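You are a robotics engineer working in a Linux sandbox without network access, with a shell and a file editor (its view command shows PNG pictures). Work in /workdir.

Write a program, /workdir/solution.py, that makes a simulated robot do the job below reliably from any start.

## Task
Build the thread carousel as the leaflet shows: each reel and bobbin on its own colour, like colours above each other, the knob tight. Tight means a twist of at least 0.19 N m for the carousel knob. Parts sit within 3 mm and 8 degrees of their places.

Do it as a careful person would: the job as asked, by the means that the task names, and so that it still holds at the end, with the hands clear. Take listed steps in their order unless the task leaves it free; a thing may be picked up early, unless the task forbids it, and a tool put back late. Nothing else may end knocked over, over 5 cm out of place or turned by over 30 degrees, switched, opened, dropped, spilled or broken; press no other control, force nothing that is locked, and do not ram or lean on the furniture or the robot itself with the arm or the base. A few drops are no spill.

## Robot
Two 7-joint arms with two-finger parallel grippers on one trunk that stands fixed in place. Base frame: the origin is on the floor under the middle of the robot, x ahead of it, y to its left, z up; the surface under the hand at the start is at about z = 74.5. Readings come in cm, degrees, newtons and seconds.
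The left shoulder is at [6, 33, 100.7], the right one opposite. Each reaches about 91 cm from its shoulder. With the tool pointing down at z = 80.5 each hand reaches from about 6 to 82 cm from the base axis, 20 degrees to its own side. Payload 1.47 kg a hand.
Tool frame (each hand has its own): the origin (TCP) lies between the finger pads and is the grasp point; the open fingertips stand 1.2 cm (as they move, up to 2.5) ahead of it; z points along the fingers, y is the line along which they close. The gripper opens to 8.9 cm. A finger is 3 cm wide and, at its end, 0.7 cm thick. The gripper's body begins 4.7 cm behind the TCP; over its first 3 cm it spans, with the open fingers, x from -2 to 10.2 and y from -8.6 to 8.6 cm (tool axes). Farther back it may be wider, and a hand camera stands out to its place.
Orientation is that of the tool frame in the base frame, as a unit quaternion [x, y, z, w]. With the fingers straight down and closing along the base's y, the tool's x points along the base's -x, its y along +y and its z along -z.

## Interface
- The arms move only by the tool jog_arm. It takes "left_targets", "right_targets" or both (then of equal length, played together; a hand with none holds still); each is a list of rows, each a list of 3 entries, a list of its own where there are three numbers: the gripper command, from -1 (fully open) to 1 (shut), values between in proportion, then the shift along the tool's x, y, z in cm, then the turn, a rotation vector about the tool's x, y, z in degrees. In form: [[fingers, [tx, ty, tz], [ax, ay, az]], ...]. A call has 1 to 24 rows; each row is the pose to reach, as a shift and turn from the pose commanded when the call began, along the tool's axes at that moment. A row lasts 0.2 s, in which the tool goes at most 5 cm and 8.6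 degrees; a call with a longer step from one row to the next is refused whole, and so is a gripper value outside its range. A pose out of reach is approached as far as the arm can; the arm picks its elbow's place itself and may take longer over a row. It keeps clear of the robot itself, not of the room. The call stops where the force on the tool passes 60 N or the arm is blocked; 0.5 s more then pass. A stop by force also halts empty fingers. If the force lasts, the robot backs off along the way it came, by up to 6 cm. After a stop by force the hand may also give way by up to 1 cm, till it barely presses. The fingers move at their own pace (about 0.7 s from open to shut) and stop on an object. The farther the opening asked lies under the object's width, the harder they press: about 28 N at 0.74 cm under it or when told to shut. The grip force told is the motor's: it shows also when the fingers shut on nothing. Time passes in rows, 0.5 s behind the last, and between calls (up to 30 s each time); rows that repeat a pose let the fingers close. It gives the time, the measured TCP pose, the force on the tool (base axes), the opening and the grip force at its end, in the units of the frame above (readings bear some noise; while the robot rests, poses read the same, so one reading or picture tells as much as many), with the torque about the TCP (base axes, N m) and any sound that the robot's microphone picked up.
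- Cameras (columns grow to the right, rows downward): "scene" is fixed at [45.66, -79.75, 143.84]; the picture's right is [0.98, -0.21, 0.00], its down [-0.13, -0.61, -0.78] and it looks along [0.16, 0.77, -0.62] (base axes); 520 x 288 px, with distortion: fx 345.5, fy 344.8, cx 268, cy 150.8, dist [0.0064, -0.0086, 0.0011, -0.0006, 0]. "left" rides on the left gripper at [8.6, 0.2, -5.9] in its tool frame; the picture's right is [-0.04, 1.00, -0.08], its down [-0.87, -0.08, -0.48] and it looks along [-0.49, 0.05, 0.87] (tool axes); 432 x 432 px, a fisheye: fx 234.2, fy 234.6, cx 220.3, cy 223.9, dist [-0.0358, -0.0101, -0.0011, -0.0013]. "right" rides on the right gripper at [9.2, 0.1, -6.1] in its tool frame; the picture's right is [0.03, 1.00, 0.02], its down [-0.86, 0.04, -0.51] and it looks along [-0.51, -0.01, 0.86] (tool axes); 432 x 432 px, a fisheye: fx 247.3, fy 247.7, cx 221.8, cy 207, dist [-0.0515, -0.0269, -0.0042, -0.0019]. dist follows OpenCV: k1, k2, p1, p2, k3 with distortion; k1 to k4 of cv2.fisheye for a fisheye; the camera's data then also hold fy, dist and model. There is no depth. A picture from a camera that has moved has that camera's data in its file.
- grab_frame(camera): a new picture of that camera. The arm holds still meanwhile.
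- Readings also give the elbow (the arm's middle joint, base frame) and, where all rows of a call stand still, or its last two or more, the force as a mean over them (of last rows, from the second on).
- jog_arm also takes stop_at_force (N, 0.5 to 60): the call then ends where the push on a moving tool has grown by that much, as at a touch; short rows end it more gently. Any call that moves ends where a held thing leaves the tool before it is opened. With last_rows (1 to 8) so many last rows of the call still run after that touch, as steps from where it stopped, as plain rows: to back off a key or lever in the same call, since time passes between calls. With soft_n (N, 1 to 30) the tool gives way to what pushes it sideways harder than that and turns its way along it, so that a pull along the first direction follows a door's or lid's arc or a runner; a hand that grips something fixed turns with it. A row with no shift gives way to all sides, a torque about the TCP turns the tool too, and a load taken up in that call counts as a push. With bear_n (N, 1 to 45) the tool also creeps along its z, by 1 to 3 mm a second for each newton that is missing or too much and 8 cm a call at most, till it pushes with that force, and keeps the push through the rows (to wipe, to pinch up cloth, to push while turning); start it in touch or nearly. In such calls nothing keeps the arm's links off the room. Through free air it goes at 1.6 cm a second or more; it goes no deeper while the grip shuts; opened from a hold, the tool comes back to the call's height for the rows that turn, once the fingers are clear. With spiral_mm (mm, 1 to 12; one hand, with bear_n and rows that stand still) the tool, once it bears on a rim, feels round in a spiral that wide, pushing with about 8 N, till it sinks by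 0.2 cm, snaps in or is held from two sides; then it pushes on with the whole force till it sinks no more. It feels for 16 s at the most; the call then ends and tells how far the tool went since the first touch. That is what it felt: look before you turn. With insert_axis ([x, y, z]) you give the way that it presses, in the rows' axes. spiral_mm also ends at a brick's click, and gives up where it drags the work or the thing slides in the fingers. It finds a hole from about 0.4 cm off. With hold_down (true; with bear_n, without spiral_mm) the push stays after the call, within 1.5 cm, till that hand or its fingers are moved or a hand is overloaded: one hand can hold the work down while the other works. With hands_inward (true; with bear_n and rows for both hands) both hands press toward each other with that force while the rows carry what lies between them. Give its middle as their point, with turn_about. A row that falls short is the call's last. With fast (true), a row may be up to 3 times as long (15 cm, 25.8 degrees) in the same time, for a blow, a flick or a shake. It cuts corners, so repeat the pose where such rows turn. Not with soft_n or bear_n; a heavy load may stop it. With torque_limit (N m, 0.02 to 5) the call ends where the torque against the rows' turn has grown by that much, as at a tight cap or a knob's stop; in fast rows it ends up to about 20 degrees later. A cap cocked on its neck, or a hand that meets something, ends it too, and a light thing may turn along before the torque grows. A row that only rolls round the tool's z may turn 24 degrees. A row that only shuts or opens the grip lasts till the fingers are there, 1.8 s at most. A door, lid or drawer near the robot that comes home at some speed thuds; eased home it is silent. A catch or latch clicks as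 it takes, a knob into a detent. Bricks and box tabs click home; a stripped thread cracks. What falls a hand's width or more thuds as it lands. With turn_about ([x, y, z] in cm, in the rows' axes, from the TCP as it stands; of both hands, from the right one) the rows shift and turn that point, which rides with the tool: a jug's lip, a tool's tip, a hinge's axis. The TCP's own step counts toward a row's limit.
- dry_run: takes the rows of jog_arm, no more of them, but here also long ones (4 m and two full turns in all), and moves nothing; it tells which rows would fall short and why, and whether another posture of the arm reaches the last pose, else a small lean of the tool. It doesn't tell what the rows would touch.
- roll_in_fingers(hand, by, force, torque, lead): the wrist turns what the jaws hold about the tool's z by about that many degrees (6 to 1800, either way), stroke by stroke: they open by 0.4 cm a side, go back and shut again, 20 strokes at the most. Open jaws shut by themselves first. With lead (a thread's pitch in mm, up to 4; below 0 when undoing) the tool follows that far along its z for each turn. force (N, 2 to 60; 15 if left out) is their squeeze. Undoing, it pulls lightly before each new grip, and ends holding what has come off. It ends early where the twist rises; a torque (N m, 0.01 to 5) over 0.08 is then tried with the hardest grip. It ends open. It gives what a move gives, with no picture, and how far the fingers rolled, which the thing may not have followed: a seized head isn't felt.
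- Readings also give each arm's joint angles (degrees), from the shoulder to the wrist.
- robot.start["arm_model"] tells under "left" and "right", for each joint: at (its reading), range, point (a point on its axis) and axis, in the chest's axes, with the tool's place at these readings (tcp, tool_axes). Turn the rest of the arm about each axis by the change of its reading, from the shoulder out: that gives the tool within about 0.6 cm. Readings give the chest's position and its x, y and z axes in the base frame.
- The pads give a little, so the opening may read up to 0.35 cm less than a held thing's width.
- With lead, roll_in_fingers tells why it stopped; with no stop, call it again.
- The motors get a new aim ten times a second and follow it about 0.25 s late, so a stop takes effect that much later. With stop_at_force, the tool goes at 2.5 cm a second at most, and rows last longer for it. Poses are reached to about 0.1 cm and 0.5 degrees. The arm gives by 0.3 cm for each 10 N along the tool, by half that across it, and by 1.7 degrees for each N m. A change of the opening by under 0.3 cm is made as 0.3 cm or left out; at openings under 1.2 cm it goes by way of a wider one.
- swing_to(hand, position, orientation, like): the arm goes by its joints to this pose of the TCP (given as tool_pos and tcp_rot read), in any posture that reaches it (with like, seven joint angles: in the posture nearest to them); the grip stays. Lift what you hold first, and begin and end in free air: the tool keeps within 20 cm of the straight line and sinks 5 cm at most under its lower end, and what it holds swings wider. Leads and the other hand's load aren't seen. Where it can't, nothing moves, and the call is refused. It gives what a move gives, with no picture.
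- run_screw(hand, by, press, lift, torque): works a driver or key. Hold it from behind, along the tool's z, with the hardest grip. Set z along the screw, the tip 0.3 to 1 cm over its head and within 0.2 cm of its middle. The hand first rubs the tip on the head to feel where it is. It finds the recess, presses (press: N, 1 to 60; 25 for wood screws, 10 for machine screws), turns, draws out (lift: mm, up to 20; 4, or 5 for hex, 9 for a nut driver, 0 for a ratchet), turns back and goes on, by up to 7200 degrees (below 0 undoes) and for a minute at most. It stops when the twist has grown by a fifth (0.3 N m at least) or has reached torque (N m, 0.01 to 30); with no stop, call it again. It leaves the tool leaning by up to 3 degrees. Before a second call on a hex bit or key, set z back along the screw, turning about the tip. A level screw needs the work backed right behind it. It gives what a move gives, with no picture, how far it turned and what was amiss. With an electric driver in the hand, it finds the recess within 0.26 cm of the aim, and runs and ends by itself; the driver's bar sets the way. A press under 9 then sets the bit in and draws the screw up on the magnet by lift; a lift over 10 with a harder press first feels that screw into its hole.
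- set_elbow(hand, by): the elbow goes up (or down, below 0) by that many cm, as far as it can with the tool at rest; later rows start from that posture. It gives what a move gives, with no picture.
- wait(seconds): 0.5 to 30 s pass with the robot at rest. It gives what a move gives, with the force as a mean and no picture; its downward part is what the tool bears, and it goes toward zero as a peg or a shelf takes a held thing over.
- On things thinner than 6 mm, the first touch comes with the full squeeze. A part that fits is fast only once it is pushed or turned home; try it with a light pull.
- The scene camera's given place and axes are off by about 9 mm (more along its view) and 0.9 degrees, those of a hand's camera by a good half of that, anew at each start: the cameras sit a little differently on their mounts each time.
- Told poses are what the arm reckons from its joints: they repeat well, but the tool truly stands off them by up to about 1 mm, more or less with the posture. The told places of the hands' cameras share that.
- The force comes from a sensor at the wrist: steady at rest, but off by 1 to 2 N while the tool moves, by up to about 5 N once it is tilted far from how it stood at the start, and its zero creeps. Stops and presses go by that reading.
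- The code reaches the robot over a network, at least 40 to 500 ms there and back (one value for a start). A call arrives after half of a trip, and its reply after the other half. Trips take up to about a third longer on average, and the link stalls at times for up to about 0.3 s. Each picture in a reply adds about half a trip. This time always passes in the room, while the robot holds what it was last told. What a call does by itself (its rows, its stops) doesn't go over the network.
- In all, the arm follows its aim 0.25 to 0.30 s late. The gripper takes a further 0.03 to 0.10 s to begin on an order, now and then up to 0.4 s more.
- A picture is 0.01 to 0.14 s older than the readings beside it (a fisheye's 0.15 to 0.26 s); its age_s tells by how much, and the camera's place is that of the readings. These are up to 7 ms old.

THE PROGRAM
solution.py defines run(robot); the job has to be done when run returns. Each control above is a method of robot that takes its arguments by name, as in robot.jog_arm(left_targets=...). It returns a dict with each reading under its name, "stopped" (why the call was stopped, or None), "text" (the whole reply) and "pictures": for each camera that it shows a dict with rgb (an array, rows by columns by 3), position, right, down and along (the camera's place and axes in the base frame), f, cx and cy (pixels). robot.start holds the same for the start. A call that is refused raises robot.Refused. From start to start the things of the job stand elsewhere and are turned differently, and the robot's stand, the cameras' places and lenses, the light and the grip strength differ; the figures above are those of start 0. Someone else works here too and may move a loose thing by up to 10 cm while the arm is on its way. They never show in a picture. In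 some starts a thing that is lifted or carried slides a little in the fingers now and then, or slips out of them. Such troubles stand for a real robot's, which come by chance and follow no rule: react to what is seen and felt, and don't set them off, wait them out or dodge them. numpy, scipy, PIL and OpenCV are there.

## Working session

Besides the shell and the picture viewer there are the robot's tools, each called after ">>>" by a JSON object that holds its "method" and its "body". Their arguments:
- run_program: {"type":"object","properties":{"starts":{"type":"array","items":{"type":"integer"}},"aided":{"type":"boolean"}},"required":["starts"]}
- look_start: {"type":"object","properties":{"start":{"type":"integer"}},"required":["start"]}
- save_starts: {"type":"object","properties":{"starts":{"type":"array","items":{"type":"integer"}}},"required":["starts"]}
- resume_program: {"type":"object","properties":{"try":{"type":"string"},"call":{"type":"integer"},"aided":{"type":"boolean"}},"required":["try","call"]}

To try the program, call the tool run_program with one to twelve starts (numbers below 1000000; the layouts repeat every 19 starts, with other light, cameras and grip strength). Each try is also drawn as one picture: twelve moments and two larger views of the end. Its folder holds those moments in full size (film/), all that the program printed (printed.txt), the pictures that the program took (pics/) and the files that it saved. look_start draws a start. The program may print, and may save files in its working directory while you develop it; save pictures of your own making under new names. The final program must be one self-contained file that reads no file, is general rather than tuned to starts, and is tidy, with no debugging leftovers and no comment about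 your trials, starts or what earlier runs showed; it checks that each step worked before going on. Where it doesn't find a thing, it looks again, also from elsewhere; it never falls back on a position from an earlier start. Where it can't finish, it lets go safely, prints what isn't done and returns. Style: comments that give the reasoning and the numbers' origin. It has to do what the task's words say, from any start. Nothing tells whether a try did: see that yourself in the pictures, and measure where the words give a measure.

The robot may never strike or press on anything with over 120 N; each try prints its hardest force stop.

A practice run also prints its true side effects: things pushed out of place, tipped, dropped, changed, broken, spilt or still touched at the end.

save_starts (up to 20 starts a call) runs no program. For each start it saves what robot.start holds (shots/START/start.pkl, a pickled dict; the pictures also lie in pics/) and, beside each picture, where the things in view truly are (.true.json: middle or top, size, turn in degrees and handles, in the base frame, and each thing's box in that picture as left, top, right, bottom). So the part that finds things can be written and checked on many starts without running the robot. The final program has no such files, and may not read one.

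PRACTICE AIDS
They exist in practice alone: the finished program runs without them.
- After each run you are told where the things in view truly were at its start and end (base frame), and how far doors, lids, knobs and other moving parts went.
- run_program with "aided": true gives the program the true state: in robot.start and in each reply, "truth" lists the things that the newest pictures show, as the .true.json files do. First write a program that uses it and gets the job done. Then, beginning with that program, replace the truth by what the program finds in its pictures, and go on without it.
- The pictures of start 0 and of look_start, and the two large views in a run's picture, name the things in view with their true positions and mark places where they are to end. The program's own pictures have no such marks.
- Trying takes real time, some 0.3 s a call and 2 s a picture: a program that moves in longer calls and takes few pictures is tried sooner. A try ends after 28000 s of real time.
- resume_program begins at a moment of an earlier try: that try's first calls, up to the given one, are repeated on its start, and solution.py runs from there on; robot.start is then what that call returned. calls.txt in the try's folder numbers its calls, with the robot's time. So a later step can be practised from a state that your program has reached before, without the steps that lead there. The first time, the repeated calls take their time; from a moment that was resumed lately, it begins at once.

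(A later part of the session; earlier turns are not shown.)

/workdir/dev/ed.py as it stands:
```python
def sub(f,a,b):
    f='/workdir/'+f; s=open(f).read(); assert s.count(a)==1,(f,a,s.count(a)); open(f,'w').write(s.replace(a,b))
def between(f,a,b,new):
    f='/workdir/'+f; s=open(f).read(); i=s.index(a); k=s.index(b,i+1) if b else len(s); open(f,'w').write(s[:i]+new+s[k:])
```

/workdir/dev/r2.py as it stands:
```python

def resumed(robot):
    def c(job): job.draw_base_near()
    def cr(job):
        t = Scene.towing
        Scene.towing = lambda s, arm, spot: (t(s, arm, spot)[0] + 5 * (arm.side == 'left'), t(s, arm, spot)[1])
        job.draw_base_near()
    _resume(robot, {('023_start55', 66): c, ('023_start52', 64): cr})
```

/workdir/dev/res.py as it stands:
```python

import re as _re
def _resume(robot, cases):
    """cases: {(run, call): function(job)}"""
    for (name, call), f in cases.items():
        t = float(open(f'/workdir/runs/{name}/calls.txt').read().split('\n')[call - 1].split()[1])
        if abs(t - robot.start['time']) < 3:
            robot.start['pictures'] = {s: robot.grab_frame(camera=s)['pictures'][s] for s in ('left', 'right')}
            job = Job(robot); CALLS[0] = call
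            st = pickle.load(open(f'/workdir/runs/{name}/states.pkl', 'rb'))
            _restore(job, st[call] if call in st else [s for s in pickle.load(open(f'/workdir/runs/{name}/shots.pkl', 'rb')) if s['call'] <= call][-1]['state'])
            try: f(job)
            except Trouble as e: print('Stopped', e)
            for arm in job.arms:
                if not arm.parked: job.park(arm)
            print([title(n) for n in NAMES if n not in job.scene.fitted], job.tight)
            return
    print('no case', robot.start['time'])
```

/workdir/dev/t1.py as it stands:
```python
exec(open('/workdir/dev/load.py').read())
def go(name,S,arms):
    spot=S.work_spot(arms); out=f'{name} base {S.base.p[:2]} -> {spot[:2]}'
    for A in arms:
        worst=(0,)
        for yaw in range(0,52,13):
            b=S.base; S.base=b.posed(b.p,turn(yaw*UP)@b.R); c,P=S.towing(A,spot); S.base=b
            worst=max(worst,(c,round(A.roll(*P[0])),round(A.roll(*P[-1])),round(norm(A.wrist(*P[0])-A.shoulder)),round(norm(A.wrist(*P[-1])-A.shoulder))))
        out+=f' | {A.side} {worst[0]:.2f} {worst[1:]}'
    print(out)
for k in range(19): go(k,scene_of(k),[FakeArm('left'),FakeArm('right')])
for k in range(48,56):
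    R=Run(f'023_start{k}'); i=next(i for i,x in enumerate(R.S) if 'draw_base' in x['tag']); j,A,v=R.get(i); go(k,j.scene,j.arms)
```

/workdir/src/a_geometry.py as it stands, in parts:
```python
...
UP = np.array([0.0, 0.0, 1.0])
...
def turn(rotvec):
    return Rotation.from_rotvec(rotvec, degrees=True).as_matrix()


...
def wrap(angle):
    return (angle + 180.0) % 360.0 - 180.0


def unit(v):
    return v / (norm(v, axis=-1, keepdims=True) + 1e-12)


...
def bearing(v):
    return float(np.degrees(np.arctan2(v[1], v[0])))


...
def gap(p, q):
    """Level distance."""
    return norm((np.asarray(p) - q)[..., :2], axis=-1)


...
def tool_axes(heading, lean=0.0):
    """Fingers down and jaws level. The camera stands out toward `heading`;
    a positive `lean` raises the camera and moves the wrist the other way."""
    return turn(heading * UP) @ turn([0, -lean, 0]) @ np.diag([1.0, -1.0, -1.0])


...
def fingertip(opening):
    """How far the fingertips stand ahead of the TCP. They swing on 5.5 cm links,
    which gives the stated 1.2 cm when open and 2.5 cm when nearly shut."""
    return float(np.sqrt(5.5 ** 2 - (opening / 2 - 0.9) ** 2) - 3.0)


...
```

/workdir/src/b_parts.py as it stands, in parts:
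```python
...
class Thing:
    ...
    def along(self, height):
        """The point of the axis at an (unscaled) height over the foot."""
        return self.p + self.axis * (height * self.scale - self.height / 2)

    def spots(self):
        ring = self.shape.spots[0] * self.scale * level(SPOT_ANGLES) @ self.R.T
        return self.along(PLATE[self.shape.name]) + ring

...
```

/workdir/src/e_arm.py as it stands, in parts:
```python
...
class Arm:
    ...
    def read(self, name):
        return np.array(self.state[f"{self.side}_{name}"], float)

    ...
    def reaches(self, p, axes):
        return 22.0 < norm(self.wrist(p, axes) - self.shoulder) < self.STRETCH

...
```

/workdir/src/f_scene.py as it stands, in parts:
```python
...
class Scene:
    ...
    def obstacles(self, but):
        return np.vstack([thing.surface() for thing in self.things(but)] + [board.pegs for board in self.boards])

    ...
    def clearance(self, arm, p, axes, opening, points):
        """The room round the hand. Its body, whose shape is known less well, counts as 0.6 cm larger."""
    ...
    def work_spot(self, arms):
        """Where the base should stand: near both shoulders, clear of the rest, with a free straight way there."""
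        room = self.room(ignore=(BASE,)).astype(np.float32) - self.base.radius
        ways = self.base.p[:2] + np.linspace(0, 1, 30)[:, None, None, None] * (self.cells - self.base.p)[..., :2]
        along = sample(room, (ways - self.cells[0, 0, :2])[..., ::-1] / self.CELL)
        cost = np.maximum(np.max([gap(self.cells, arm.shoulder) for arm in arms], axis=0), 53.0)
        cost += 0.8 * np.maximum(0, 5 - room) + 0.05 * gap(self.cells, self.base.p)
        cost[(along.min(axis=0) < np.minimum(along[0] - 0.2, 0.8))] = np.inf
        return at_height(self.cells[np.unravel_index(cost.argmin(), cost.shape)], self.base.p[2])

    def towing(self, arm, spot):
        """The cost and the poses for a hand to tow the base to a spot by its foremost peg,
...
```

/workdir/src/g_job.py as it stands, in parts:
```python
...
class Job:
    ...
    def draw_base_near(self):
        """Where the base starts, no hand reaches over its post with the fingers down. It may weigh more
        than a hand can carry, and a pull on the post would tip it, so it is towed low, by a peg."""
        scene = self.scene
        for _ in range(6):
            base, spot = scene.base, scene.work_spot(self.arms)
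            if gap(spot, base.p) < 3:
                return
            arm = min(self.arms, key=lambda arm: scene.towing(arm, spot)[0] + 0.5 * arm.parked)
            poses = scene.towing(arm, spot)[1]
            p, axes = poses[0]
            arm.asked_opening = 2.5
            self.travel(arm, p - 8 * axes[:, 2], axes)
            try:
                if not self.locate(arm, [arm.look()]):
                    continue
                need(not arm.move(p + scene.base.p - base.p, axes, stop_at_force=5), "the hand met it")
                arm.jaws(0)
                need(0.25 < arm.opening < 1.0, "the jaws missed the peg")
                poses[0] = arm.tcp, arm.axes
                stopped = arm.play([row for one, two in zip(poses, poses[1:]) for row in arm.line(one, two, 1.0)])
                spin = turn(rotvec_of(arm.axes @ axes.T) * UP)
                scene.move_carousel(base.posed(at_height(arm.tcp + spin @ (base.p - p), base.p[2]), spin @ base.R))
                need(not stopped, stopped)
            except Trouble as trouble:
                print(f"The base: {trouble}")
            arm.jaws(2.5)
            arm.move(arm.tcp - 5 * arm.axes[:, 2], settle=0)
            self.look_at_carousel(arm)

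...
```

>>> {"method": "resume_program", "body": {"try": "023_start52", "call": 64}}

```text
start 52: the program ran to its end; ended at 169 s after 13 calls; force stops 0; side effects: none; picture: runs/026_start52/film.png
truly, at the start (base frame, cm): carousel base middle [57.9, -7.5, 81.9], turned -166.0 degrees; blue cotton reel middle [77.0, 5.9, 76.6], turned 18.0 degrees; blue machine bobbin middle [50.4, 28.1, 75.0], turned -132.0 degrees; green cotton reel middle [67.3, 19.3, 77.3], turned 108.0 degrees; green machine bobbin middle [60.7, 17.3, 75.7], turned 59.0 degrees; yellow cotton reel middle [75.1, 25.6, 77.3], turned 2.0 degrees; yellow machine bobbin middle [57.6, 21.8, 75.7], turned 17.0 degrees; red cotton reel middle [73.2, 21.0, 77.3], turned 64.0 degrees; red machine bobbin middle [56.1, 14.6, 75.7], turned 152.0 degrees; orange cotton reel middle [70.8, 16.7, 77.3], turned -54.0 degrees; orange machine bobbin middle [77.6, 19.0, 75.0], turned -160.0 degrees; purple cotton reel middle [66.9, 25.7, 77.3], turned -72.0 degrees; purple machine bobbin middle [59.1, 29.1, 75.7], turned 142.0 degrees; black cotton reel middle [64.5, 15.1, 77.3], turned 74.0 degrees; black machine bobbin middle [54.5, 20.5, 75.7], turned -5.0 degrees; wooden spacer middle [49.4, 13.6, 78.2], turned 25.0 degrees
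truly, at the end (base frame, cm): carousel base middle [46.4, -3.0, 81.9], turned -172.0 degrees; blue cotton reel middle [77.0, 5.9, 76.6], turned 18.0 degrees; blue machine bobbin middle [50.4, 28.1, 75.0], turned -132.0 degrees; green cotton reel middle [67.3, 19.3, 77.3], turned 108.0 degrees; green machine bobbin middle [60.7, 17.3, 75.7], turned 59.0 degrees; yellow cotton reel middle [75.1, 25.6, 77.3], turned 2.0 degrees; yellow machine bobbin middle [57.6, 21.8, 75.7], turned 17.0 degrees; red cotton reel middle [73.2, 21.0, 77.3], turned 64.0 degrees; red machine bobbin middle [56.1, 14.6, 75.7], turned 152.0 degrees; orange cotton reel middle [70.8, 16.7, 77.3], turned -54.0 degrees; orange machine bobbin middle [77.6, 19.0, 75.0], turned -160.0 degrees; purple cotton reel middle [66.9, 25.7, 77.3], turned -72.0 degrees; purple machine bobbin middle [59.1, 29.1, 75.7], turned 142.0 degrees; black cotton reel middle [64.5, 15.1, 77.3], turned 74.0 degrees; black machine bobbin middle [54.5, 20.5, 75.7], turned -5.0 degrees; wooden spacer middle [49.4, 13.6, 78.2], turned 25.0 degrees
['spacer', 'red reel', 'orange reel', 'yellow reel', 'green reel', 'blue reel', 'purple reel', 'black reel', 'deck', 'red bobbin', 'orange bobbin', 'y False
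real 29 cpu 1
```

```bash
cd /workdir && sed -E 's/ +/ /g' runs/025_start55/log.txt runs/026_start52/log.txt | cut -c1-220
```

```text
[67 150s] l draw_base_near.travel [62.65 -5.14 85.83] h-29 l45 w2.48 F [0.1 0.2 0.2] Tz -0.03 J45,34,-9,114,14,-12,-4 
[68 150s] look 0 draw_base_near<c
[68 150s] track base 1 sc 0.94 moved [-0.03 -0.07 0. ] -0.0 at [73.26 -9.4 83.06] tilt 0.0
[69 155s] l draw_base_near.move [67.56 -7.99 80.05] h-29 l45 w2.48 F [0.2 0. 0. ] Tz -0.03 J41,49,-7,97,13,-10,-3 
[70 156s] l draw_base_near.jaws [67.57 -7.92 80.01] h-29 l45 w0.68 F [1.1 1.6 0. ] Tz -0.01 J41,49,-6,97,12,-10,-3 
[71 158s] l c.draw_base_near [61.77 -5.49 80.11] h-33 l45 w0.0 F [0.2 0.1 0.2] Tz -0.04 J34,40,2,114,8,-20,-6 stopped in row 8 (left hand): the held thing left the tool
[71 158s] PRINT The base: stopped in row 8 (left hand): the held thing left the tool; the commanded pose is now the measured one
[72 160s] l draw_base_near.jaws [61.76 -5.5 80.11] h-33 l45 w2.48 F [0.1 0.2 0.1] Tz -0.05 J34,40,2,114,8,-19,-6 
[73 162s] l draw_base_near.move [58.81 -3.5 83.62] h-33 l45 w2.48 F [0.1 0.1 0. ] Tz -0.04 J34,31,2,123,8,-20,-6 
[74 165s] l look_from.travel [65.04 -5.6 96.04] h-34 l32 w2.48 F [ 0.1 0.1 -0.1] Tz -0.04 J40,27,-7,96,7,26,-5 
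[75 165s] look 1 look_from<look_at_carousel
[75 165s] track base 1 sc 0.08 moved [ 0.71 -0.28 -0. ] -0.1 at [68.03 -7.69 83.06] tilt 0.0
[75 165s] track base 1 sc 0.96 moved [0. 0. 0.] 0.5 at [72.53 -9.1 83.06] tilt 0.0
[76 168s] l draw_base_near.travel [61.95 -4.79 85.74] h-29 l45 w2.48 F [0.1 0. 0. ] Tz -0.02 J44,32,-8,116,8,-12,0 
[77 168s] look 2 draw_base_near<c
[77 168s] track base 1 sc 0.93 moved [ 0. -0.03 0. ] 0.0 at [72.53 -9.13 83.06] tilt 0.0
[78 173s] l draw_base_near.move [66.83 -7.56 80.09] h-30 l45 w2.48 F [0.1 0.2 0.3] Tz -0.05 J40,48,-6,99,7,-11,1 
[79 175s] l draw_base_near.jaws [66.84 -7.55 80.09] h-30 l45 w0.68 F [0.4 0.5 0. ] Tz -0.05 J40,48,-6,99,7,-11,1 
[80 177s] l c.draw_base_near [61.32 -5.26 80.03] h-34 l45 w0.0 F [0.2 0.3 0.2] Tz -0.05 J36,40,0,115,3,-20,-2 stopped in row 8 (left hand): the held thing left the tool
[80 177s] PRINT The base: stopped in row 8 (left hand): the held thing left the tool; the commanded pose is now the measured one
[81 178s] l draw_base_near.jaws [61.32 -5.28 80.03] h-34 l45 w2.48 F [0.1 0.3 0. ] Tz -0.05 J35,40,0,115,3,-20,-2 
[82 180s] l draw_base_near.move [58.41 -3.27 83.61] h-34 l45 w2.48 F [ 0.1 -0.2 0.2] Tz -0.01 J36,30,0,124,3,-20,-2 
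[83 182s] l look_from.travel [64.59 -5.35 95.89] h-34 l32 w2.48 F [ 0. -0.1 -0.1] Tz -0.02 J35,26,-3,97,3,26,-2 
[84 182s] look 3 look_from<look_at_carousel
[84 182s] track base 1 sc 0.06 moved [ 0.28 0.34 -0. ] -0.2 at [67.16 -6.85 83.06] tilt 0.0
[84 182s] track base 1 sc 0.95 moved [-0.02 0. 0. ] -0.4 at [72.05 -8.89 83.06] tilt 0.0
[85 186s] l draw_base_near.travel [61.57 -4.39 85.79] h-30 l45 w2.48 F [0. 0.1 0.2] Tz -0.05 J42,32,-8,117,2,-13,5 
[86 186s] look 4 draw_base_near<c
[86 186s] track base 1 sc 0.94 moved [-0.04 -0.04 0. ] 0.0 at [72.01 -8.92 83.06] tilt 0.0
[87 190s] l draw_base_near.move [66.34 -7.28 80.03] h-31 l45 w2.48 F [0.2 0. 0. ] Tz -0.03 J39,47,-6,101,1,-12,5 
[88 192s] l draw_base_near.jaws [66.34 -7.26 80.04] h-31 l45 w0.68 F [0. 0.3 0.2] Tz -0.01 J39,47,-6,101,1,-12,5 
[89 194s] l c.draw_base_near [60.72 -5.06 80.05] h-33 l45 w0.0 F [ 0.1 0.1 -0.1] Tz -0.04 J39,39,-4,116,-1,-20,4 stopped in row 7 (left hand): the held thing left the tool
[89 194s] PRINT The base: stopped in row 7 (left hand): the held thing left the tool; the commanded pose is now the measured one
[90 196s] l draw_base_near.jaws [60.7 -5.08 80.04] h-33 l45 w2.48 F [0.2 0. 0. ] Tz -0.03 J39,39,-4,116,-1,-20,4 
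[91 197s] l draw_base_near.move [57.77 -3.12 83.51] h-33 l45 w2.48 F [-0.1 0.3 -0.2] Tz -0.05 J40,30,-5,126,0,-21,3 
[92 200s] l look_from.travel [63.95 -5.07 96.01] h-34 l32 w2.48 F [0. 0.1 0. ] Tz -0.03 J34,24,-1,99,1,24,-1 
[93 200s] look 5 look_from<look_at_carousel
[93 200s] track base 1 sc 0.08 moved [ 0.7 -0.3 -0. ] -0.2 at [66.98 -7.25 83.06] tilt 0.0
[93 200s] track base 1 sc 0.96 moved [-0.02 -0. 0. ] 0.7 at [71.46 -8.65 83.06] tilt 0.0
[94 203s] l draw_base_near.travel [61.01 -4.09 85.74] h-31 l45 w2.48 F [0.2 0.2 0. ] Tz -0.05 J41,30,-8,119,-1,-14,6 
[95 203s] look 6 draw_base_near<c
[95 203s] track base 1 sc 0.93 moved [-0.04 -0.05 0. ] 0.0 at [71.43 -8.7 83.06] tilt 0.0
[96 207s] l draw_base_near.move [65.74 -7.06 80.05] h-31 l45 w2.48 F [ 0.1 0.1 -0.1] Tz -0.03 J39,46,-6,103,0,-14,7 
[97 209s] l draw_base_near.jaws [65.82 -7.03 80.17] h-31 l45 w0.68 F [0.9 1.6 2.7] Tz -0.02 J39,46,-6,103,0,-14,7 
[98 211s] l c.draw_base_near [60.24 -4.86 80.07] h-34 l45 w0.0 F [ 0.1 0.2 -0.1] Tz -0.05 J39,39,-4,118,-2,-22,5 stopped in row 8 (left hand): the held thing left the tool
[98 211s] PRINT The base: stopped in row 8 (left hand): the held thing left the tool; the commanded pose is now the measured one
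[99 213s] l draw_base_near.jaws [60.22 -4.89 80.04] h-34 l45 w2.48 F [ 0. 0.3 -0.1] Tz -0.05 J39,39,-4,118,-2,-21,5 
[100 214s] l draw_base_near.move [57.26 -2.85 83.53] h-34 l45 w2.48 F [ 0.3 0.2 -0.1] Tz -0.05 J40,29,-5,127,-2,-21,4 
[101 217s] l look_from.travel [63.49 -5.02 96.02] h-34 l32 w2.48 F [ 0. 0.2 -0.1] Tz -0.04 J33,24,1,100,-1,24,1 
[102 217s] look 7 look_from<look_at_carousel
[102 217s] track base 1 sc 0.07 moved [ 0.65 -0.33 -0. ] 0.4 at [66.44 -7.12 83.06] tilt 0.0
[102 217s] track base 1 sc 0.96 moved [ 0.05 -0.02 0. ] 0.6 at [70.94 -8.5 83.06] tilt 0.0
[103 220s] l draw_base_near.travel [60.47 -3.91 85.76] h-31 l45 w2.48 F [ 0.3 0.2 -0.1] Tz -0.06 J41,30,-8,120,-3,-15,8 
[104 220s] look 8 draw_base_near<c
[104 220s] track base 1 sc 0.94 moved [-0.05 -0.01 0. ] 0.0 at [70.89 -8.51 83.06] tilt 0.0
[105 225s] l draw_base_near.move [65.26 -6.81 80.03] h-31 l45 w2.48 F [0.3 0.1 0.1] Tz -0.05 J40,45,-7,104,-3,-14,9 
[106 226s] l draw_base_near.jaws [65.31 -6.81 80.06] h-31 l45 w0.68 F [-0.1 -1.4 0.8] Tz -0.06 J39,45,-7,104,-3,-14,9 
[107 229s] l c.draw_base_near [59.65 -4.56 80.05] h-33 l45 w0.0 F [ 0.2 0.4 -0.1] Tz -0.07 J40,38,-6,119,-3,-22,7 stopped in row 8 (left hand): the held thing left the tool
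[107 229s] PRINT The base: stopped in row 8 (left hand): the held thing left the tool; the commanded pose is now the measured one
[108 230s] l draw_base_near.jaws [59.68 -4.6 80.04] h-33 l45 w2.48 F [ 0. 0.2 -0.1] Tz -0.04 J40,38,-6,119,-4,-22,7 
[109 232s] l draw_base_near.move [56.66 -2.65 83.58] h-33 l45 w2.48 F [ 0.3 0.1 -0.1] Tz -0.05 J42,28,-7,128,-3,-22,6 
[110 234s] l look_from.travel [62.92 -4.52 95.94] h-34 l32 w2.48 F [ 0.1 -0.1 -0.1] Tz -0.02 J32,22,2,102,-1,24,1 
[111 234s] look 9 look_from<look_at_carousel
[111 234s] track base 1 sc 0.08 moved [ 0.61 -0.41 -0. ] 0.0 at [65.83 -6.87 83.06] tilt 0.0
[111 234s] track base 1 sc 0.95 moved [-0.01 -0.03 0. ] -0.6 at [70.31 -8.19 83.06] tilt 0.0
[112 238s] l draw_base_near.travel [59.93 -3.47 85.76] h-32 l45 w2.48 F [ 0. 0.4 -0.2] Tz -0.06 J39,29,-6,122,-3,-15,6 
[113 238s] look 10 draw_base_near<c
[113 238s] track base 1 sc 0.94 moved [-0.01 -0.04 0. ] 0.0 at [70.29 -8.23 83.06] tilt 0.0
[114 242s] l draw_base_near.move [64.69 -6.38 80.12] h-32 l45 w2.48 F [ 0.2 0.3 -0.1] Tz -0.07 J38,44,-5,106,-3,-15,6 
[115 244s] l draw_base_near.jaws [64.67 -6.4 80.13] h-32 l45 w0.68 F [-0.3 0.1 0.2] Tz -0.07 J38,44,-5,106,-3,-15,6 
[116 246s] l c.draw_base_near [59.17 -4.53 80.04] h-34 l45 w0.0 F [ 0. -0.3 0.1] Tz -0.02 J40,38,-6,120,-2,-22,6 stopped in row 7 (left hand): the held thing left the tool
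[116 246s] PRINT The base: stopped in row 7 (left hand): the held thing left the tool; the commanded pose is now the measured one
[117 247s] l draw_base_near.jaws [59.18 -4.5 80.07] h-33 l45 w2.48 F [ 0.3 0.3 -0.2] Tz -0.07 J40,37,-6,120,-2,-22,6 
[118 248s] l draw_base_near.move [56.22 -2.59 83.54] h-33 l45 w2.48 F [ 0. 0.2 -0.3] Tz -0.04 J42,28,-7,129,-1,-22,5 
[119 251s] l look_from.travel [62.41 -4.6 95.99] h-34 l32 w2.48 F [ 0.2 0. -0.2] Tz -0.04 J33,22,0,103,1,23,-1 
[120 251s] look 11 look_from<look_at_carousel
[120 251s] track base 1 sc 0.09 moved [ 0.58 0.01 -0. ] -0.4 at [65.3 -6.44 83.06] tilt 0.0
[120 251s] track base 1 sc 0.96 moved [-0.04 0.01 0. ] -0.7 at [69.68 -7.94 83.06] tilt 0.0
[121 257s] l _resume.park [ 29.92 45.95 105.42] h28 l0 w2.48 F [ 0.1 0. -0.2] Tz -0.02 J-1,-44,-18,137,-13,86,14 
[121 257s] PRINT ['spacer', 'red reel', 'orange reel', 'yellow reel', 'green reel', 'blue reel', 'purple reel', 'black reel', 'deck', 'red bobbin', 'orange bobbin', 'yellow bobbin', 'green bobbin', 'blue bobbin', 'purple
[65 143s] l travel.park [ 29.84 46.01 103.98] h25 l0 w4.99 F [-0.4 -0.4 0.3] Tz 0.0 J-140,64,140,137,-36,99,39 
[66 148s] r draw_base_near.travel [47.47 -7.27 84.62] h21 l45 w2.48 F [-0.1 0. -0.2] Tz 0.0 J-2,20,50,150,49,-41,-34 
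[67 148s] look 0 draw_base_near<cr
[67 148s] track base 1 sc 0.95 moved [-0.1 -0.16 0. ] -0.1 at [57.89 -7.61 81.86] tilt 0.0
[68 152s] r draw_base_near.move [52.61 -5.36 79. ] h21 l45 w2.48 F [-0.1 -0.2 -0.3] Tz 0.01 J4,38,41,137,42,-46,-38 
[69 154s] r draw_base_near.jaws [52.61 -5.36 79.02] h21 l45 w0.65 F [-0.2 -0.2 -0.1] Tz 0.0 J4,38,41,137,42,-46,-38 
[70 158s] r cr.draw_base_near [40. -1. 78.76] h24 l45 w0.68 F [ 4.7 -3.4 -0.4] Tz -0.1 J16,39,48,147,50,-61,-30 
[71 160s] r draw_base_near.jaws [39.92 -0.96 78.78] h24 l45 w2.52 F [-0.1 -0.3 0.4] Tz 0.0 J16,39,48,147,50,-61,-30 
[72 161s] r draw_base_near.move [36.34 -2.05 82.44] h24 l45 w2.52 F [-0.2 0.3 -0.4] Tz -0.04 J14,28,56,154,58,-58,-28 
[73 164s] r look_from.travel [42.46 -5.93 96.4 ] h37 l24 w2.52 F [-0.1 0.3 -0.4] Tz -0.02 J5,7,35,109,174,-42,-175 
[74 164s] look 1 look_from<look_at_carousel
[74 164s] track base 1 sc 0.22 moved [ 0.29 -0.65 0. ] -0.3 at [45.65 -3.63 81.86] tilt 0.0
[74 164s] track base 1 sc 0.91 moved [-0.01 -0.04 0. ] -0.1 at [46.34 -3.11 81.86] tilt 0.0
[75 169s] r _resume.park [ 29.91 -46.04 104.4 ] h-27 l0 w2.52 F [0.1 0. 0.2] Tz 0.01 J-115,41,123,119,147,-86,-135 
[75 169s] PRINT ['spacer', 'red reel', 'orange reel', 'yellow reel', 'green reel', 'blue reel', 'purple reel', 'black reel', 'deck', 'red bobbin', 'orange bobbin', 'yellow bobbin', 'green bobbin', 'blue bobbin', 'purple 
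```

```bash
cd /workdir && python - <<'E'
exec(open('dev/ed.py').read())
between('src/f_scene.py','    def towing','    def setting_down','''    def towing(self, arm, spot):
        """The cost and the poses for a hand to tow the base to a spot by its foremost peg, which swings to
        the very front over the first 3 cm. The pull can be 20 N, more than the pads hold by friction,
        so the hand comes from the side and has one finger behind the peg."""
        base, way = self.base, unit(spot - self.base.p)
        peg = max(base.spots() - base.p, key=lambda peg: peg @ way)
        spin = turn(wrap(bearing(way) - bearing(peg)) * UP)
        places, points, plans = np.linspace(base.p + 3 * way, spot, 6), self.obstacles(base.name), []
        for aside in (-75, -60, -45, 45, 60, 75):
            # At this lean the hand clears the post. The fingers' lower corner goes to the peg's foot.
            axes = tool_axes(bearing(-peg) + aside, 45)
            grip = peg + 0.35 * UP - axes @ [-1.5, 0, fingertip(0.7)]
            poses = [(base.p + grip, axes)] + [(p + spin @ grip, spin @ axes) for p in places]
            room = min(self.clearance(arm, *pose, 2.5, points) if arm.reaches(*pose) else -9 for pose in poses)
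            roll = max(abs(arm.roll(*pose)) for pose in poses)
            plans.append((25 * max(0.0, 0.7 - room) ** 2 + roll / 50 - abs(aside) / 25, poses))
        return min(plans, key=lambda plan: plan[0])

''')
E
sed -i 's/worst=(0,)/worst=(-99,)/; s/worst=max(worst,(c,/worst=max(worst,(c,round(wrap(split_axes(P[-1][1])[0]-bearing(b.p-spot))),/' dev/t1.py; python dev/t1.py; ./mk.sh dev/res.py dev/r2.py
```

```text
0 base [71.18 -4.55] -> [45.  -2.5] | left -1.24 (-75, -88, -50, 59, 29) | right -1.47 (75, 76, 44, 52, 25)
1 base [58.11 -0.84] -> [47.5  0. ] | left -1.37 (-75, -81, -55, 44, 29) | right -1.46 (75, 77, 42, 41, 28)
2 base [73.3  -7.86] -> [44.  -3.5] | left -1.36 (-75, -82, -53, 61, 29) | right -1.33 (75, 84, 38, 54, 24)
3 base [66.81 -7.5 ] -> [46.5 -1. ] | left -1.09 (-75, -95, -71, 59, 32) | right -1.66 (75, 67, 21, 45, 27)
4 base [65.31 -0.82] -> [47.5  0. ] | left -1.36 (-75, -82, -52, 50, 29) | right -1.40 (75, 80, 45, 49, 28)
5 base [59.18  3.66] -> [47.   0.5] | left -1.64 (-75, -68, -27, 39, 28) | right -1.18 (75, 91, 68, 49, 31)
6 base [61.36 -7.79] -> [45.5 -2. ] | left -1.02 (-75, -99, -72, 56, 32) | right -1.82 (75, 59, 18, 38, 26)
7 base [65.5  -4.62] -> [43.5 -4. ] | left -1.51 (-75, -74, -42, 51, 29) | right -1.25 (75, 88, 50, 50, 24)
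8 base [62.13 11.44] -> [45.   2.5] | left -1.99 (-75, -50, -5, 36, 26) | right -0.87 (75, 106, 81, 62, 34)
9 base [ 66.52 -14.09] -> [41.  -6.5] | left -1.19 (-75, -90, -58, 61, 30) | right 0.72 (-45, -120, -126, 60, 42)
10 base [57.02 -1.26] -> [44.5 -2. ] | left -1.68 (-75, -66, -38, 40, 27) | right -1.17 (75, 91, 55, 44, 26)
11 base [59.77  5.73] -> [47.   0.5] | left -1.72 (-75, -64, -14, 38, 28) | right -1.12 (75, 94, 78, 52, 33)
12 base [64.99 -6.13] -> [46.5 -1. ] | left -1.21 (-75, -89, -68, 55, 31) | right -1.56 (75, 72, 25, 44, 27)
13 base [55.38 -1.7 ] -> [45.  -2.5] | left -1.65 (-75, -67, -36, 39, 28) | right -1.23 (75, 88, 57, 42, 26)
14 base [58.01 -7.49] -> [45.  -2.5] | left -1.17 (-75, -91, -73, 51, 32) | right -1.67 (75, 66, 16, 36, 25)
15 base [65.97  4.79] -> [47.   0.5] | left -1.49 (-75, -76, -29, 47, 27) | right -1.26 (75, 87, 66, 54, 31)
16 base [57.98 -0.23] -> [47.5  0. ] | left -1.32 (-75, -84, -51, 44, 29) | right -1.51 (75, 74, 47, 42, 29)
17 base [73.36 -9.3 ] -> [47.  -0.5] | left -0.77 (-60, -82, -55, 62, 28) | right -1.64 (75, 68, 20, 50, 27)
18 base [ 66.02 -13.  ] -> [45.5 -2. ] | left -0.79 (75, 75, 111, 56, 44) | right -1.88 (75, 56, 5, 40, 27)
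48 base [57.07 -1.23] -> [44.5 -2. ] | left -1.38 (-75, -81, -38, 43, 27) | right -1.47 (75, 77, 55, 40, 26)
49 base [59.76  5.76] -> [47.   0.5] | left -1.73 (-75, -64, -13, 38, 28) | right -1.11 (75, 94, 78, 52, 33)
50 base [65.05 -6.18] -> [46.5 -1. ] | left -1.21 (-75, -90, -68, 55, 31) | right -1.56 (75, 72, 24, 44, 27)
51 base [55.38 -1.74] -> [45.  -2.5] | left -1.65 (-75, -67, -36, 39, 28) | right -1.23 (75, 88, 57, 42, 26)
52 base [57.99 -7.44] -> [45.  -2.5] | left -1.18 (-75, -91, -72, 50, 32) | right -1.67 (75, 66, 17, 36, 25)
53 base [65.92  4.82] -> [47.   0.5] | left -1.49 (-75, -76, -29, 46, 27) | right -1.26 (75, 87, 66, 54, 31)
54 base [58.08 -0.16] -> [47.5  0. ] | left -1.31 (-75, -84, -50, 44, 29) | right -1.52 (75, 74, 47, 42, 29)
55 base [73.29 -9.33] -> [47.  -0.5] | left -0.77 (-60, -82, -55, 62, 29) | right -1.64 (75, 68, 20, 50, 28)
```

>>> {"method": "resume_program", "body": {"try": "023_start55", "call": 66}}

```text
start 55: the program ran to its end; ended at 194 s after 21 calls; force stops 0; side effects: none; picture: runs/027_start55/film.png
truly, at the start (base frame, cm): carousel base middle [73.4, -9.3, 83.1], turned 102.0 degrees; red cotton reel middle [58.6, 26.6, 77.7], turned 0.0 degrees; red machine bobbin middle [71.6, 12.1, 76.8], turned 7.0 degrees; orange cotton reel middle [76.4, 29.7, 78.5], turned 76.0 degrees; orange machine bobbin middle [66.8, 15.8, 76.8], turned -66.0 degrees; yellow cotton reel middle [86.5, 17.5, 77.7], turned -111.0 degrees; yellow machine bobbin middle [72.2, 26.7, 76.8], turned 156.0 degrees; green cotton reel middle [75.7, 15.5, 78.5], turned 5.0 degrees; green machine bobbin middle [64.3, 21.4, 76.8], turned 173.0 degrees; blue cotton reel middle [58.2, 14.8, 77.7], turned 13.0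 degrees; blue machine bobbin middle [64.5, 29.1, 76.8], turned 83.0 degrees; purple cotton reel middle [75.8, 23.7, 78.5], turned 140.0 degrees; purple machine bobbin middle [67.8, 32.0, 76.8], turned 83.0 degrees; black cotton reel middle [83.7, 25.3, 78.5], turned 85.0 degrees; black machine bobbin middle [70.7, 22.3, 76.8], turned -77.0 degrees; wooden spacer middle [85.7, 8.6, 79.3], turned 50.0 degrees
truly, at the end (base frame, cm): carousel base middle [48.2, -1.3, 83.1], turned 106.0 degrees; red cotton reel middle [58.6, 26.6, 77.7], turned 0.0 degrees; red machine bobbin middle [71.6, 12.1, 76.8], turned 7.0 degrees; orange cotton reel middle [76.4, 29.7, 78.5], turned 76.0 degrees; orange machine bobbin middle [66.8, 15.8, 76.8], turned -66.0 degrees; yellow cotton reel middle [86.5, 17.5, 77.7], turned -111.0 degrees; yellow machine bobbin middle [72.2, 26.7, 76.8], turned 156.0 degrees; green cotton reel middle [75.7, 15.5, 78.5], turned 5.0 degrees; green machine bobbin middle [64.3, 21.4, 76.8], turned 173.0 degrees; blue cotton reel middle [58.2, 14.8, 77.7], turned 13.0 degrees; blue machine bobbin middle [64.5, 29.1, 76.8], turned 83.0 degrees; purple cotton reel middle [75.8, 23.7, 78.5], turned 140.0 degrees; purple machine bobbin middle [67.8, 32.0, 76.8], turned 83.0 degrees; black cotton reel middle [83.7, 25.3, 78.5], turned 85.0 degrees; black machine bobbin middle [70.7, 22.3, 76.8], turned -77.0 degrees; wooden spacer middle [85.7, 8.6, 79.3], turned 50.0 degrees
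The base: stopped in row 22 (left hand): the held thing left the tool; the commanded pose is now the measured one
['spacer', 'red reel', 'orange reel', 'yellow reel', 'green reel', 'blue reel', 'purple reel', 'black reel', 'deck', 'red bobbin', 'orange bobbin', 'y False
real 40 cpu 2
```

```bash
cd /workdir && sed -E 's/ +/ /g' runs/027_start55/log.txt | cut -c1-200 | head -40
```

```text
[67 152s] l draw_base_near.travel [67.62 -1.59 85.86] h-89 l45 w2.48 F [-0.5 0.6 0.2] Tz 0.02 J-16,59,53,83,1,39,-76 
[68 152s] look 0 draw_base_near<c
[68 152s] track base 1 sc 0.92 moved [ 0.06 -0.04 0. ] 0.0 at [73.35 -9.37 83.06] tilt 0.0
[69 156s] l draw_base_near.move [67.8 -7.36 80.12] h-89 l45 w2.48 F [-0.5 0.6 0. ] Tz 0.03 J-6,68,49,74,-1,35,-75 
[70 158s] l draw_base_near.jaws [67.78 -7.37 80.13] h-89 l45 w0.68 F [-0.7 0.5 0.2] Tz 0.0 J-6,67,49,74,-1,35,-75 
[71 163s] l c.draw_base_near [49.06 -0.5 80.01] h-93 l45 w0.0 F [-0.2 0.9 0.1] Tz 0.0 J-35,51,63,128,1,13,-82 stopped in row 22 (left hand): the held thing left the tool
[71 163s] PRINT The base: stopped in row 22 (left hand): the held thing left the tool; the commanded pose is now the measured one
[72 164s] l draw_base_near.jaws [49.03 -0.53 80.02] h-94 l45 w2.48 F [-0.4 0.6 0.1] Tz 0.01 J-35,51,63,128,1,14,-82 
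[73 165s] l draw_base_near.move [49.26 3.03 83.55] h-93 l45 w2.48 F [-0.3 0.5 0.2] Tz 0.0 J-45,48,70,131,2,20,-82 
[74 169s] l look_from.travel [52.25 -1.02 95.96] h-37 l32 w2.48 F [ 0.2 0.4 -0.1] Tz -0.06 J-18,6,54,128,-13,17,9 
[75 169s] look 1 look_from<look_at_carousel
[75 169s] track base 1 sc 0.12 moved [ 0.46 0.26 -0. ] 0.2 at [54.88 -2.71 83.06] tilt 0.0
[75 169s] track base 1 sc 0.95 moved [0.01 0.02 0. ] -0.4 at [58.53 -4.46 83.06] tilt 0.0
[76 173s] l draw_base_near.travel [52.13 2.63 85.8 ] h-83 l45 w2.48 F [-0.4 0.5 0.4] Tz 0.01 J-46,48,71,130,-12,13,-62 
[77 173s] look 2 draw_base_near<c
[77 173s] track base 1 sc 0.91 moved [ 0.03 -0.01 0. ] 0.1 at [58.57 -4.47 83.06] tilt 0.0
[78 178s] l draw_base_near.move [52.76 -2.95 80.09] h-83 l45 w2.48 F [-0.5 0.4 0.2] Tz 0.02 J-28,54,59,123,-13,6,-60 
[79 179s] l draw_base_near.jaws [52.83 -2.94 80.11] h-83 l45 w0.68 F [2.1 0.5 0.4] Tz 0.04 J-28,54,59,123,-13,6,-60 
[80 183s] l c.draw_base_near [42.78 2.36 80.19] h-93 l45 w0.68 F [14. 0.4 0. ] Tz 0.34 J-48,51,68,143,-18,7,-68 
[81 185s] l draw_base_near.jaws [42.67 2.34 80.22] h-93 l45 w2.56 F [-0.2 0.6 0.3] Tz -0.01 J-48,52,68,143,-18,7,-68 
[82 186s] l draw_base_near.move [41.91 5.51 83.69] h-94 l45 w2.56 F [-0.2 0.6 0.1] Tz 0.0 J-61,51,78,146,-18,16,-69 
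[83 190s] l look_from.travel [45.55 2.49 96.3 ] h-38 l27 w2.56 F [ 0. -0.1 0. ] Tz -0.02 J-98,13,135,138,-20,25,14 
[84 190s] look 3 look_from<look_at_carousel
[84 190s] track base 1 sc 0.29 moved [-0.2 -0.49 -0. ] -0.5 at [47.98 -0.51 83.06] tilt 0.0
[84 190s] track base 1 sc 0.92 moved [0.02 0.02 0. ] -0.6 at [48.11 -1.3 83.06] tilt 0.0
[85 194s] l _resume.park [ 30.03 46.06 105.51] h28 l0 w2.56 F [ 0.3 -0.3 0.1] Tz -0.01 J-149,56,144,135,-29,95,34 
[85 194s] PRINT ['spacer', 'red reel', 'orange reel', 'yellow reel', 'green reel', 'blue reel', 'purple reel', 'black reel', 'deck', 'red bobbin', 'orange bobbin', 'yellow bobbin', 'green bobbin', 'bl
```

```bash
cd /workdir && python - <<'E'
exec(open('dev/ed.py').read())
between('src/f_scene.py','    def towing','    def setting_down','''    def towing(self, arm, spot):
        """The cost and the poses for a hand to tow the base to a spot by its foremost peg, which swings to
        the very front like a trailer's hitch. The pull can be 20 N, more than the pads hold by friction,
        so the hand comes from the side and has one finger behind the peg."""
        base, way = self.base, unit(spot - self.base.p)
        peg = max(base.spots() - base.p, key=lambda peg: peg @ way)
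        askew = wrap(bearing(way) - bearing(peg))
        stages = [(base.p + far * way, turn(askew * (1 - np.exp(-far / base.radius)) * UP))
                  for far in np.linspace(0, gap(spot, base.p), 8)]
        points, plans = self.obstacles(base.name), []
        for aside in (-75, -60, -45, 45, 60, 75):
            # At this lean the hand clears the post. The fingers' lower corner goes to the peg's foot.
            axes = tool_axes(bearing(-peg) + aside, 45)
            grip = peg + 0.35 * UP - axes @ [-1.5, 0, fingertip(0.7)]
            poses = [(p + spin @ grip, spin @ axes) for p, spin in stages]
            room = min(self.clearance(arm, *pose, 2.5, points) if arm.reaches(*pose) else -9 for pose in poses)
            roll = max(abs(arm.roll(*pose)) for pose in poses)
            plans.append((25 * max(0.0, 0.7 - room) ** 2 + roll / 50 - abs(aside) / 15, poses))
        return min(plans, key=lambda plan: plan[0])

''')
sub('src/f_scene.py','''        cost += 0.8 * np.maximum(0, 5 - room) + 0.05 * gap(self.cells, self.base.p)
''','''        cost += 0.8 * np.maximum(0, 5 - room) + np.maximum(0, 2 - along.min(axis=0)) + 0.05 * gap(self.cells, self.base.p)
''')
sub('src/g_job.py','+ 0.5 * arm.parked)','+ 0.3 * arm.parked)')
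E
python dev/t1.py | cut -c1-60 | head -19; ./mk.sh
```

```text
0 base [71.18 -4.55] -> [45.  -2.5] | left -3.24 (-76, -88, 
1 base [58.11 -0.84] -> [47.5  0. ] | left -3.37 (-80, -81, 
2 base [73.3  -7.86] -> [41.  -6.5] | left -3.36 (-75, -82, 
3 base [66.81 -7.5 ] -> [46.5 -1. ] | left -3.09 (-76, -95, 
4 base [65.31 -0.82] -> [47.5  0. ] | left -3.36 (-77, -82, 
5 base [59.18  3.66] -> [47.   0.5] | left -3.64 (-79, -68, 
6 base [61.36 -7.79] -> [45.5 -2. ] | left -3.02 (-78, -99, 
7 base [65.5  -4.62] -> [43.5 -4. ] | left -3.51 (-76, -74, 
8 base [62.13 11.44] -> [42.5  5. ] | left -2.02 (75, 129, 1
9 base [ 66.52 -14.09] -> [41.  -6.5] | left -3.19 (-76, -90
10 base [57.02 -1.26] -> [44.5 -2. ] | left -3.68 (-78, -66,
11 base [59.77  5.73] -> [47.   0.5] | left -3.72 (-79, -64,
12 base [64.99 -6.13] -> [46.5 -1. ] | left -3.21 (-77, -89,
13 base [55.38 -1.7 ] -> [45.  -2.5] | left -3.65 (-80, -67,
14 base [58.01 -7.49] -> [45.  -2.5] | left -3.17 (-78, -91,
15 base [65.97  4.79] -> [47.   0.5] | left -3.49 (-77, -76,
16 base [57.98 -0.23] -> [47.5  0. ] | left -3.32 (-81, -84,
17 base [73.36 -9.3 ] -> [47.  -0.5] | left -2.66 (74, 81, 1
18 base [ 66.02 -13.  ] -> [45.5 -2. ] | left -2.81 (74, 75,
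```

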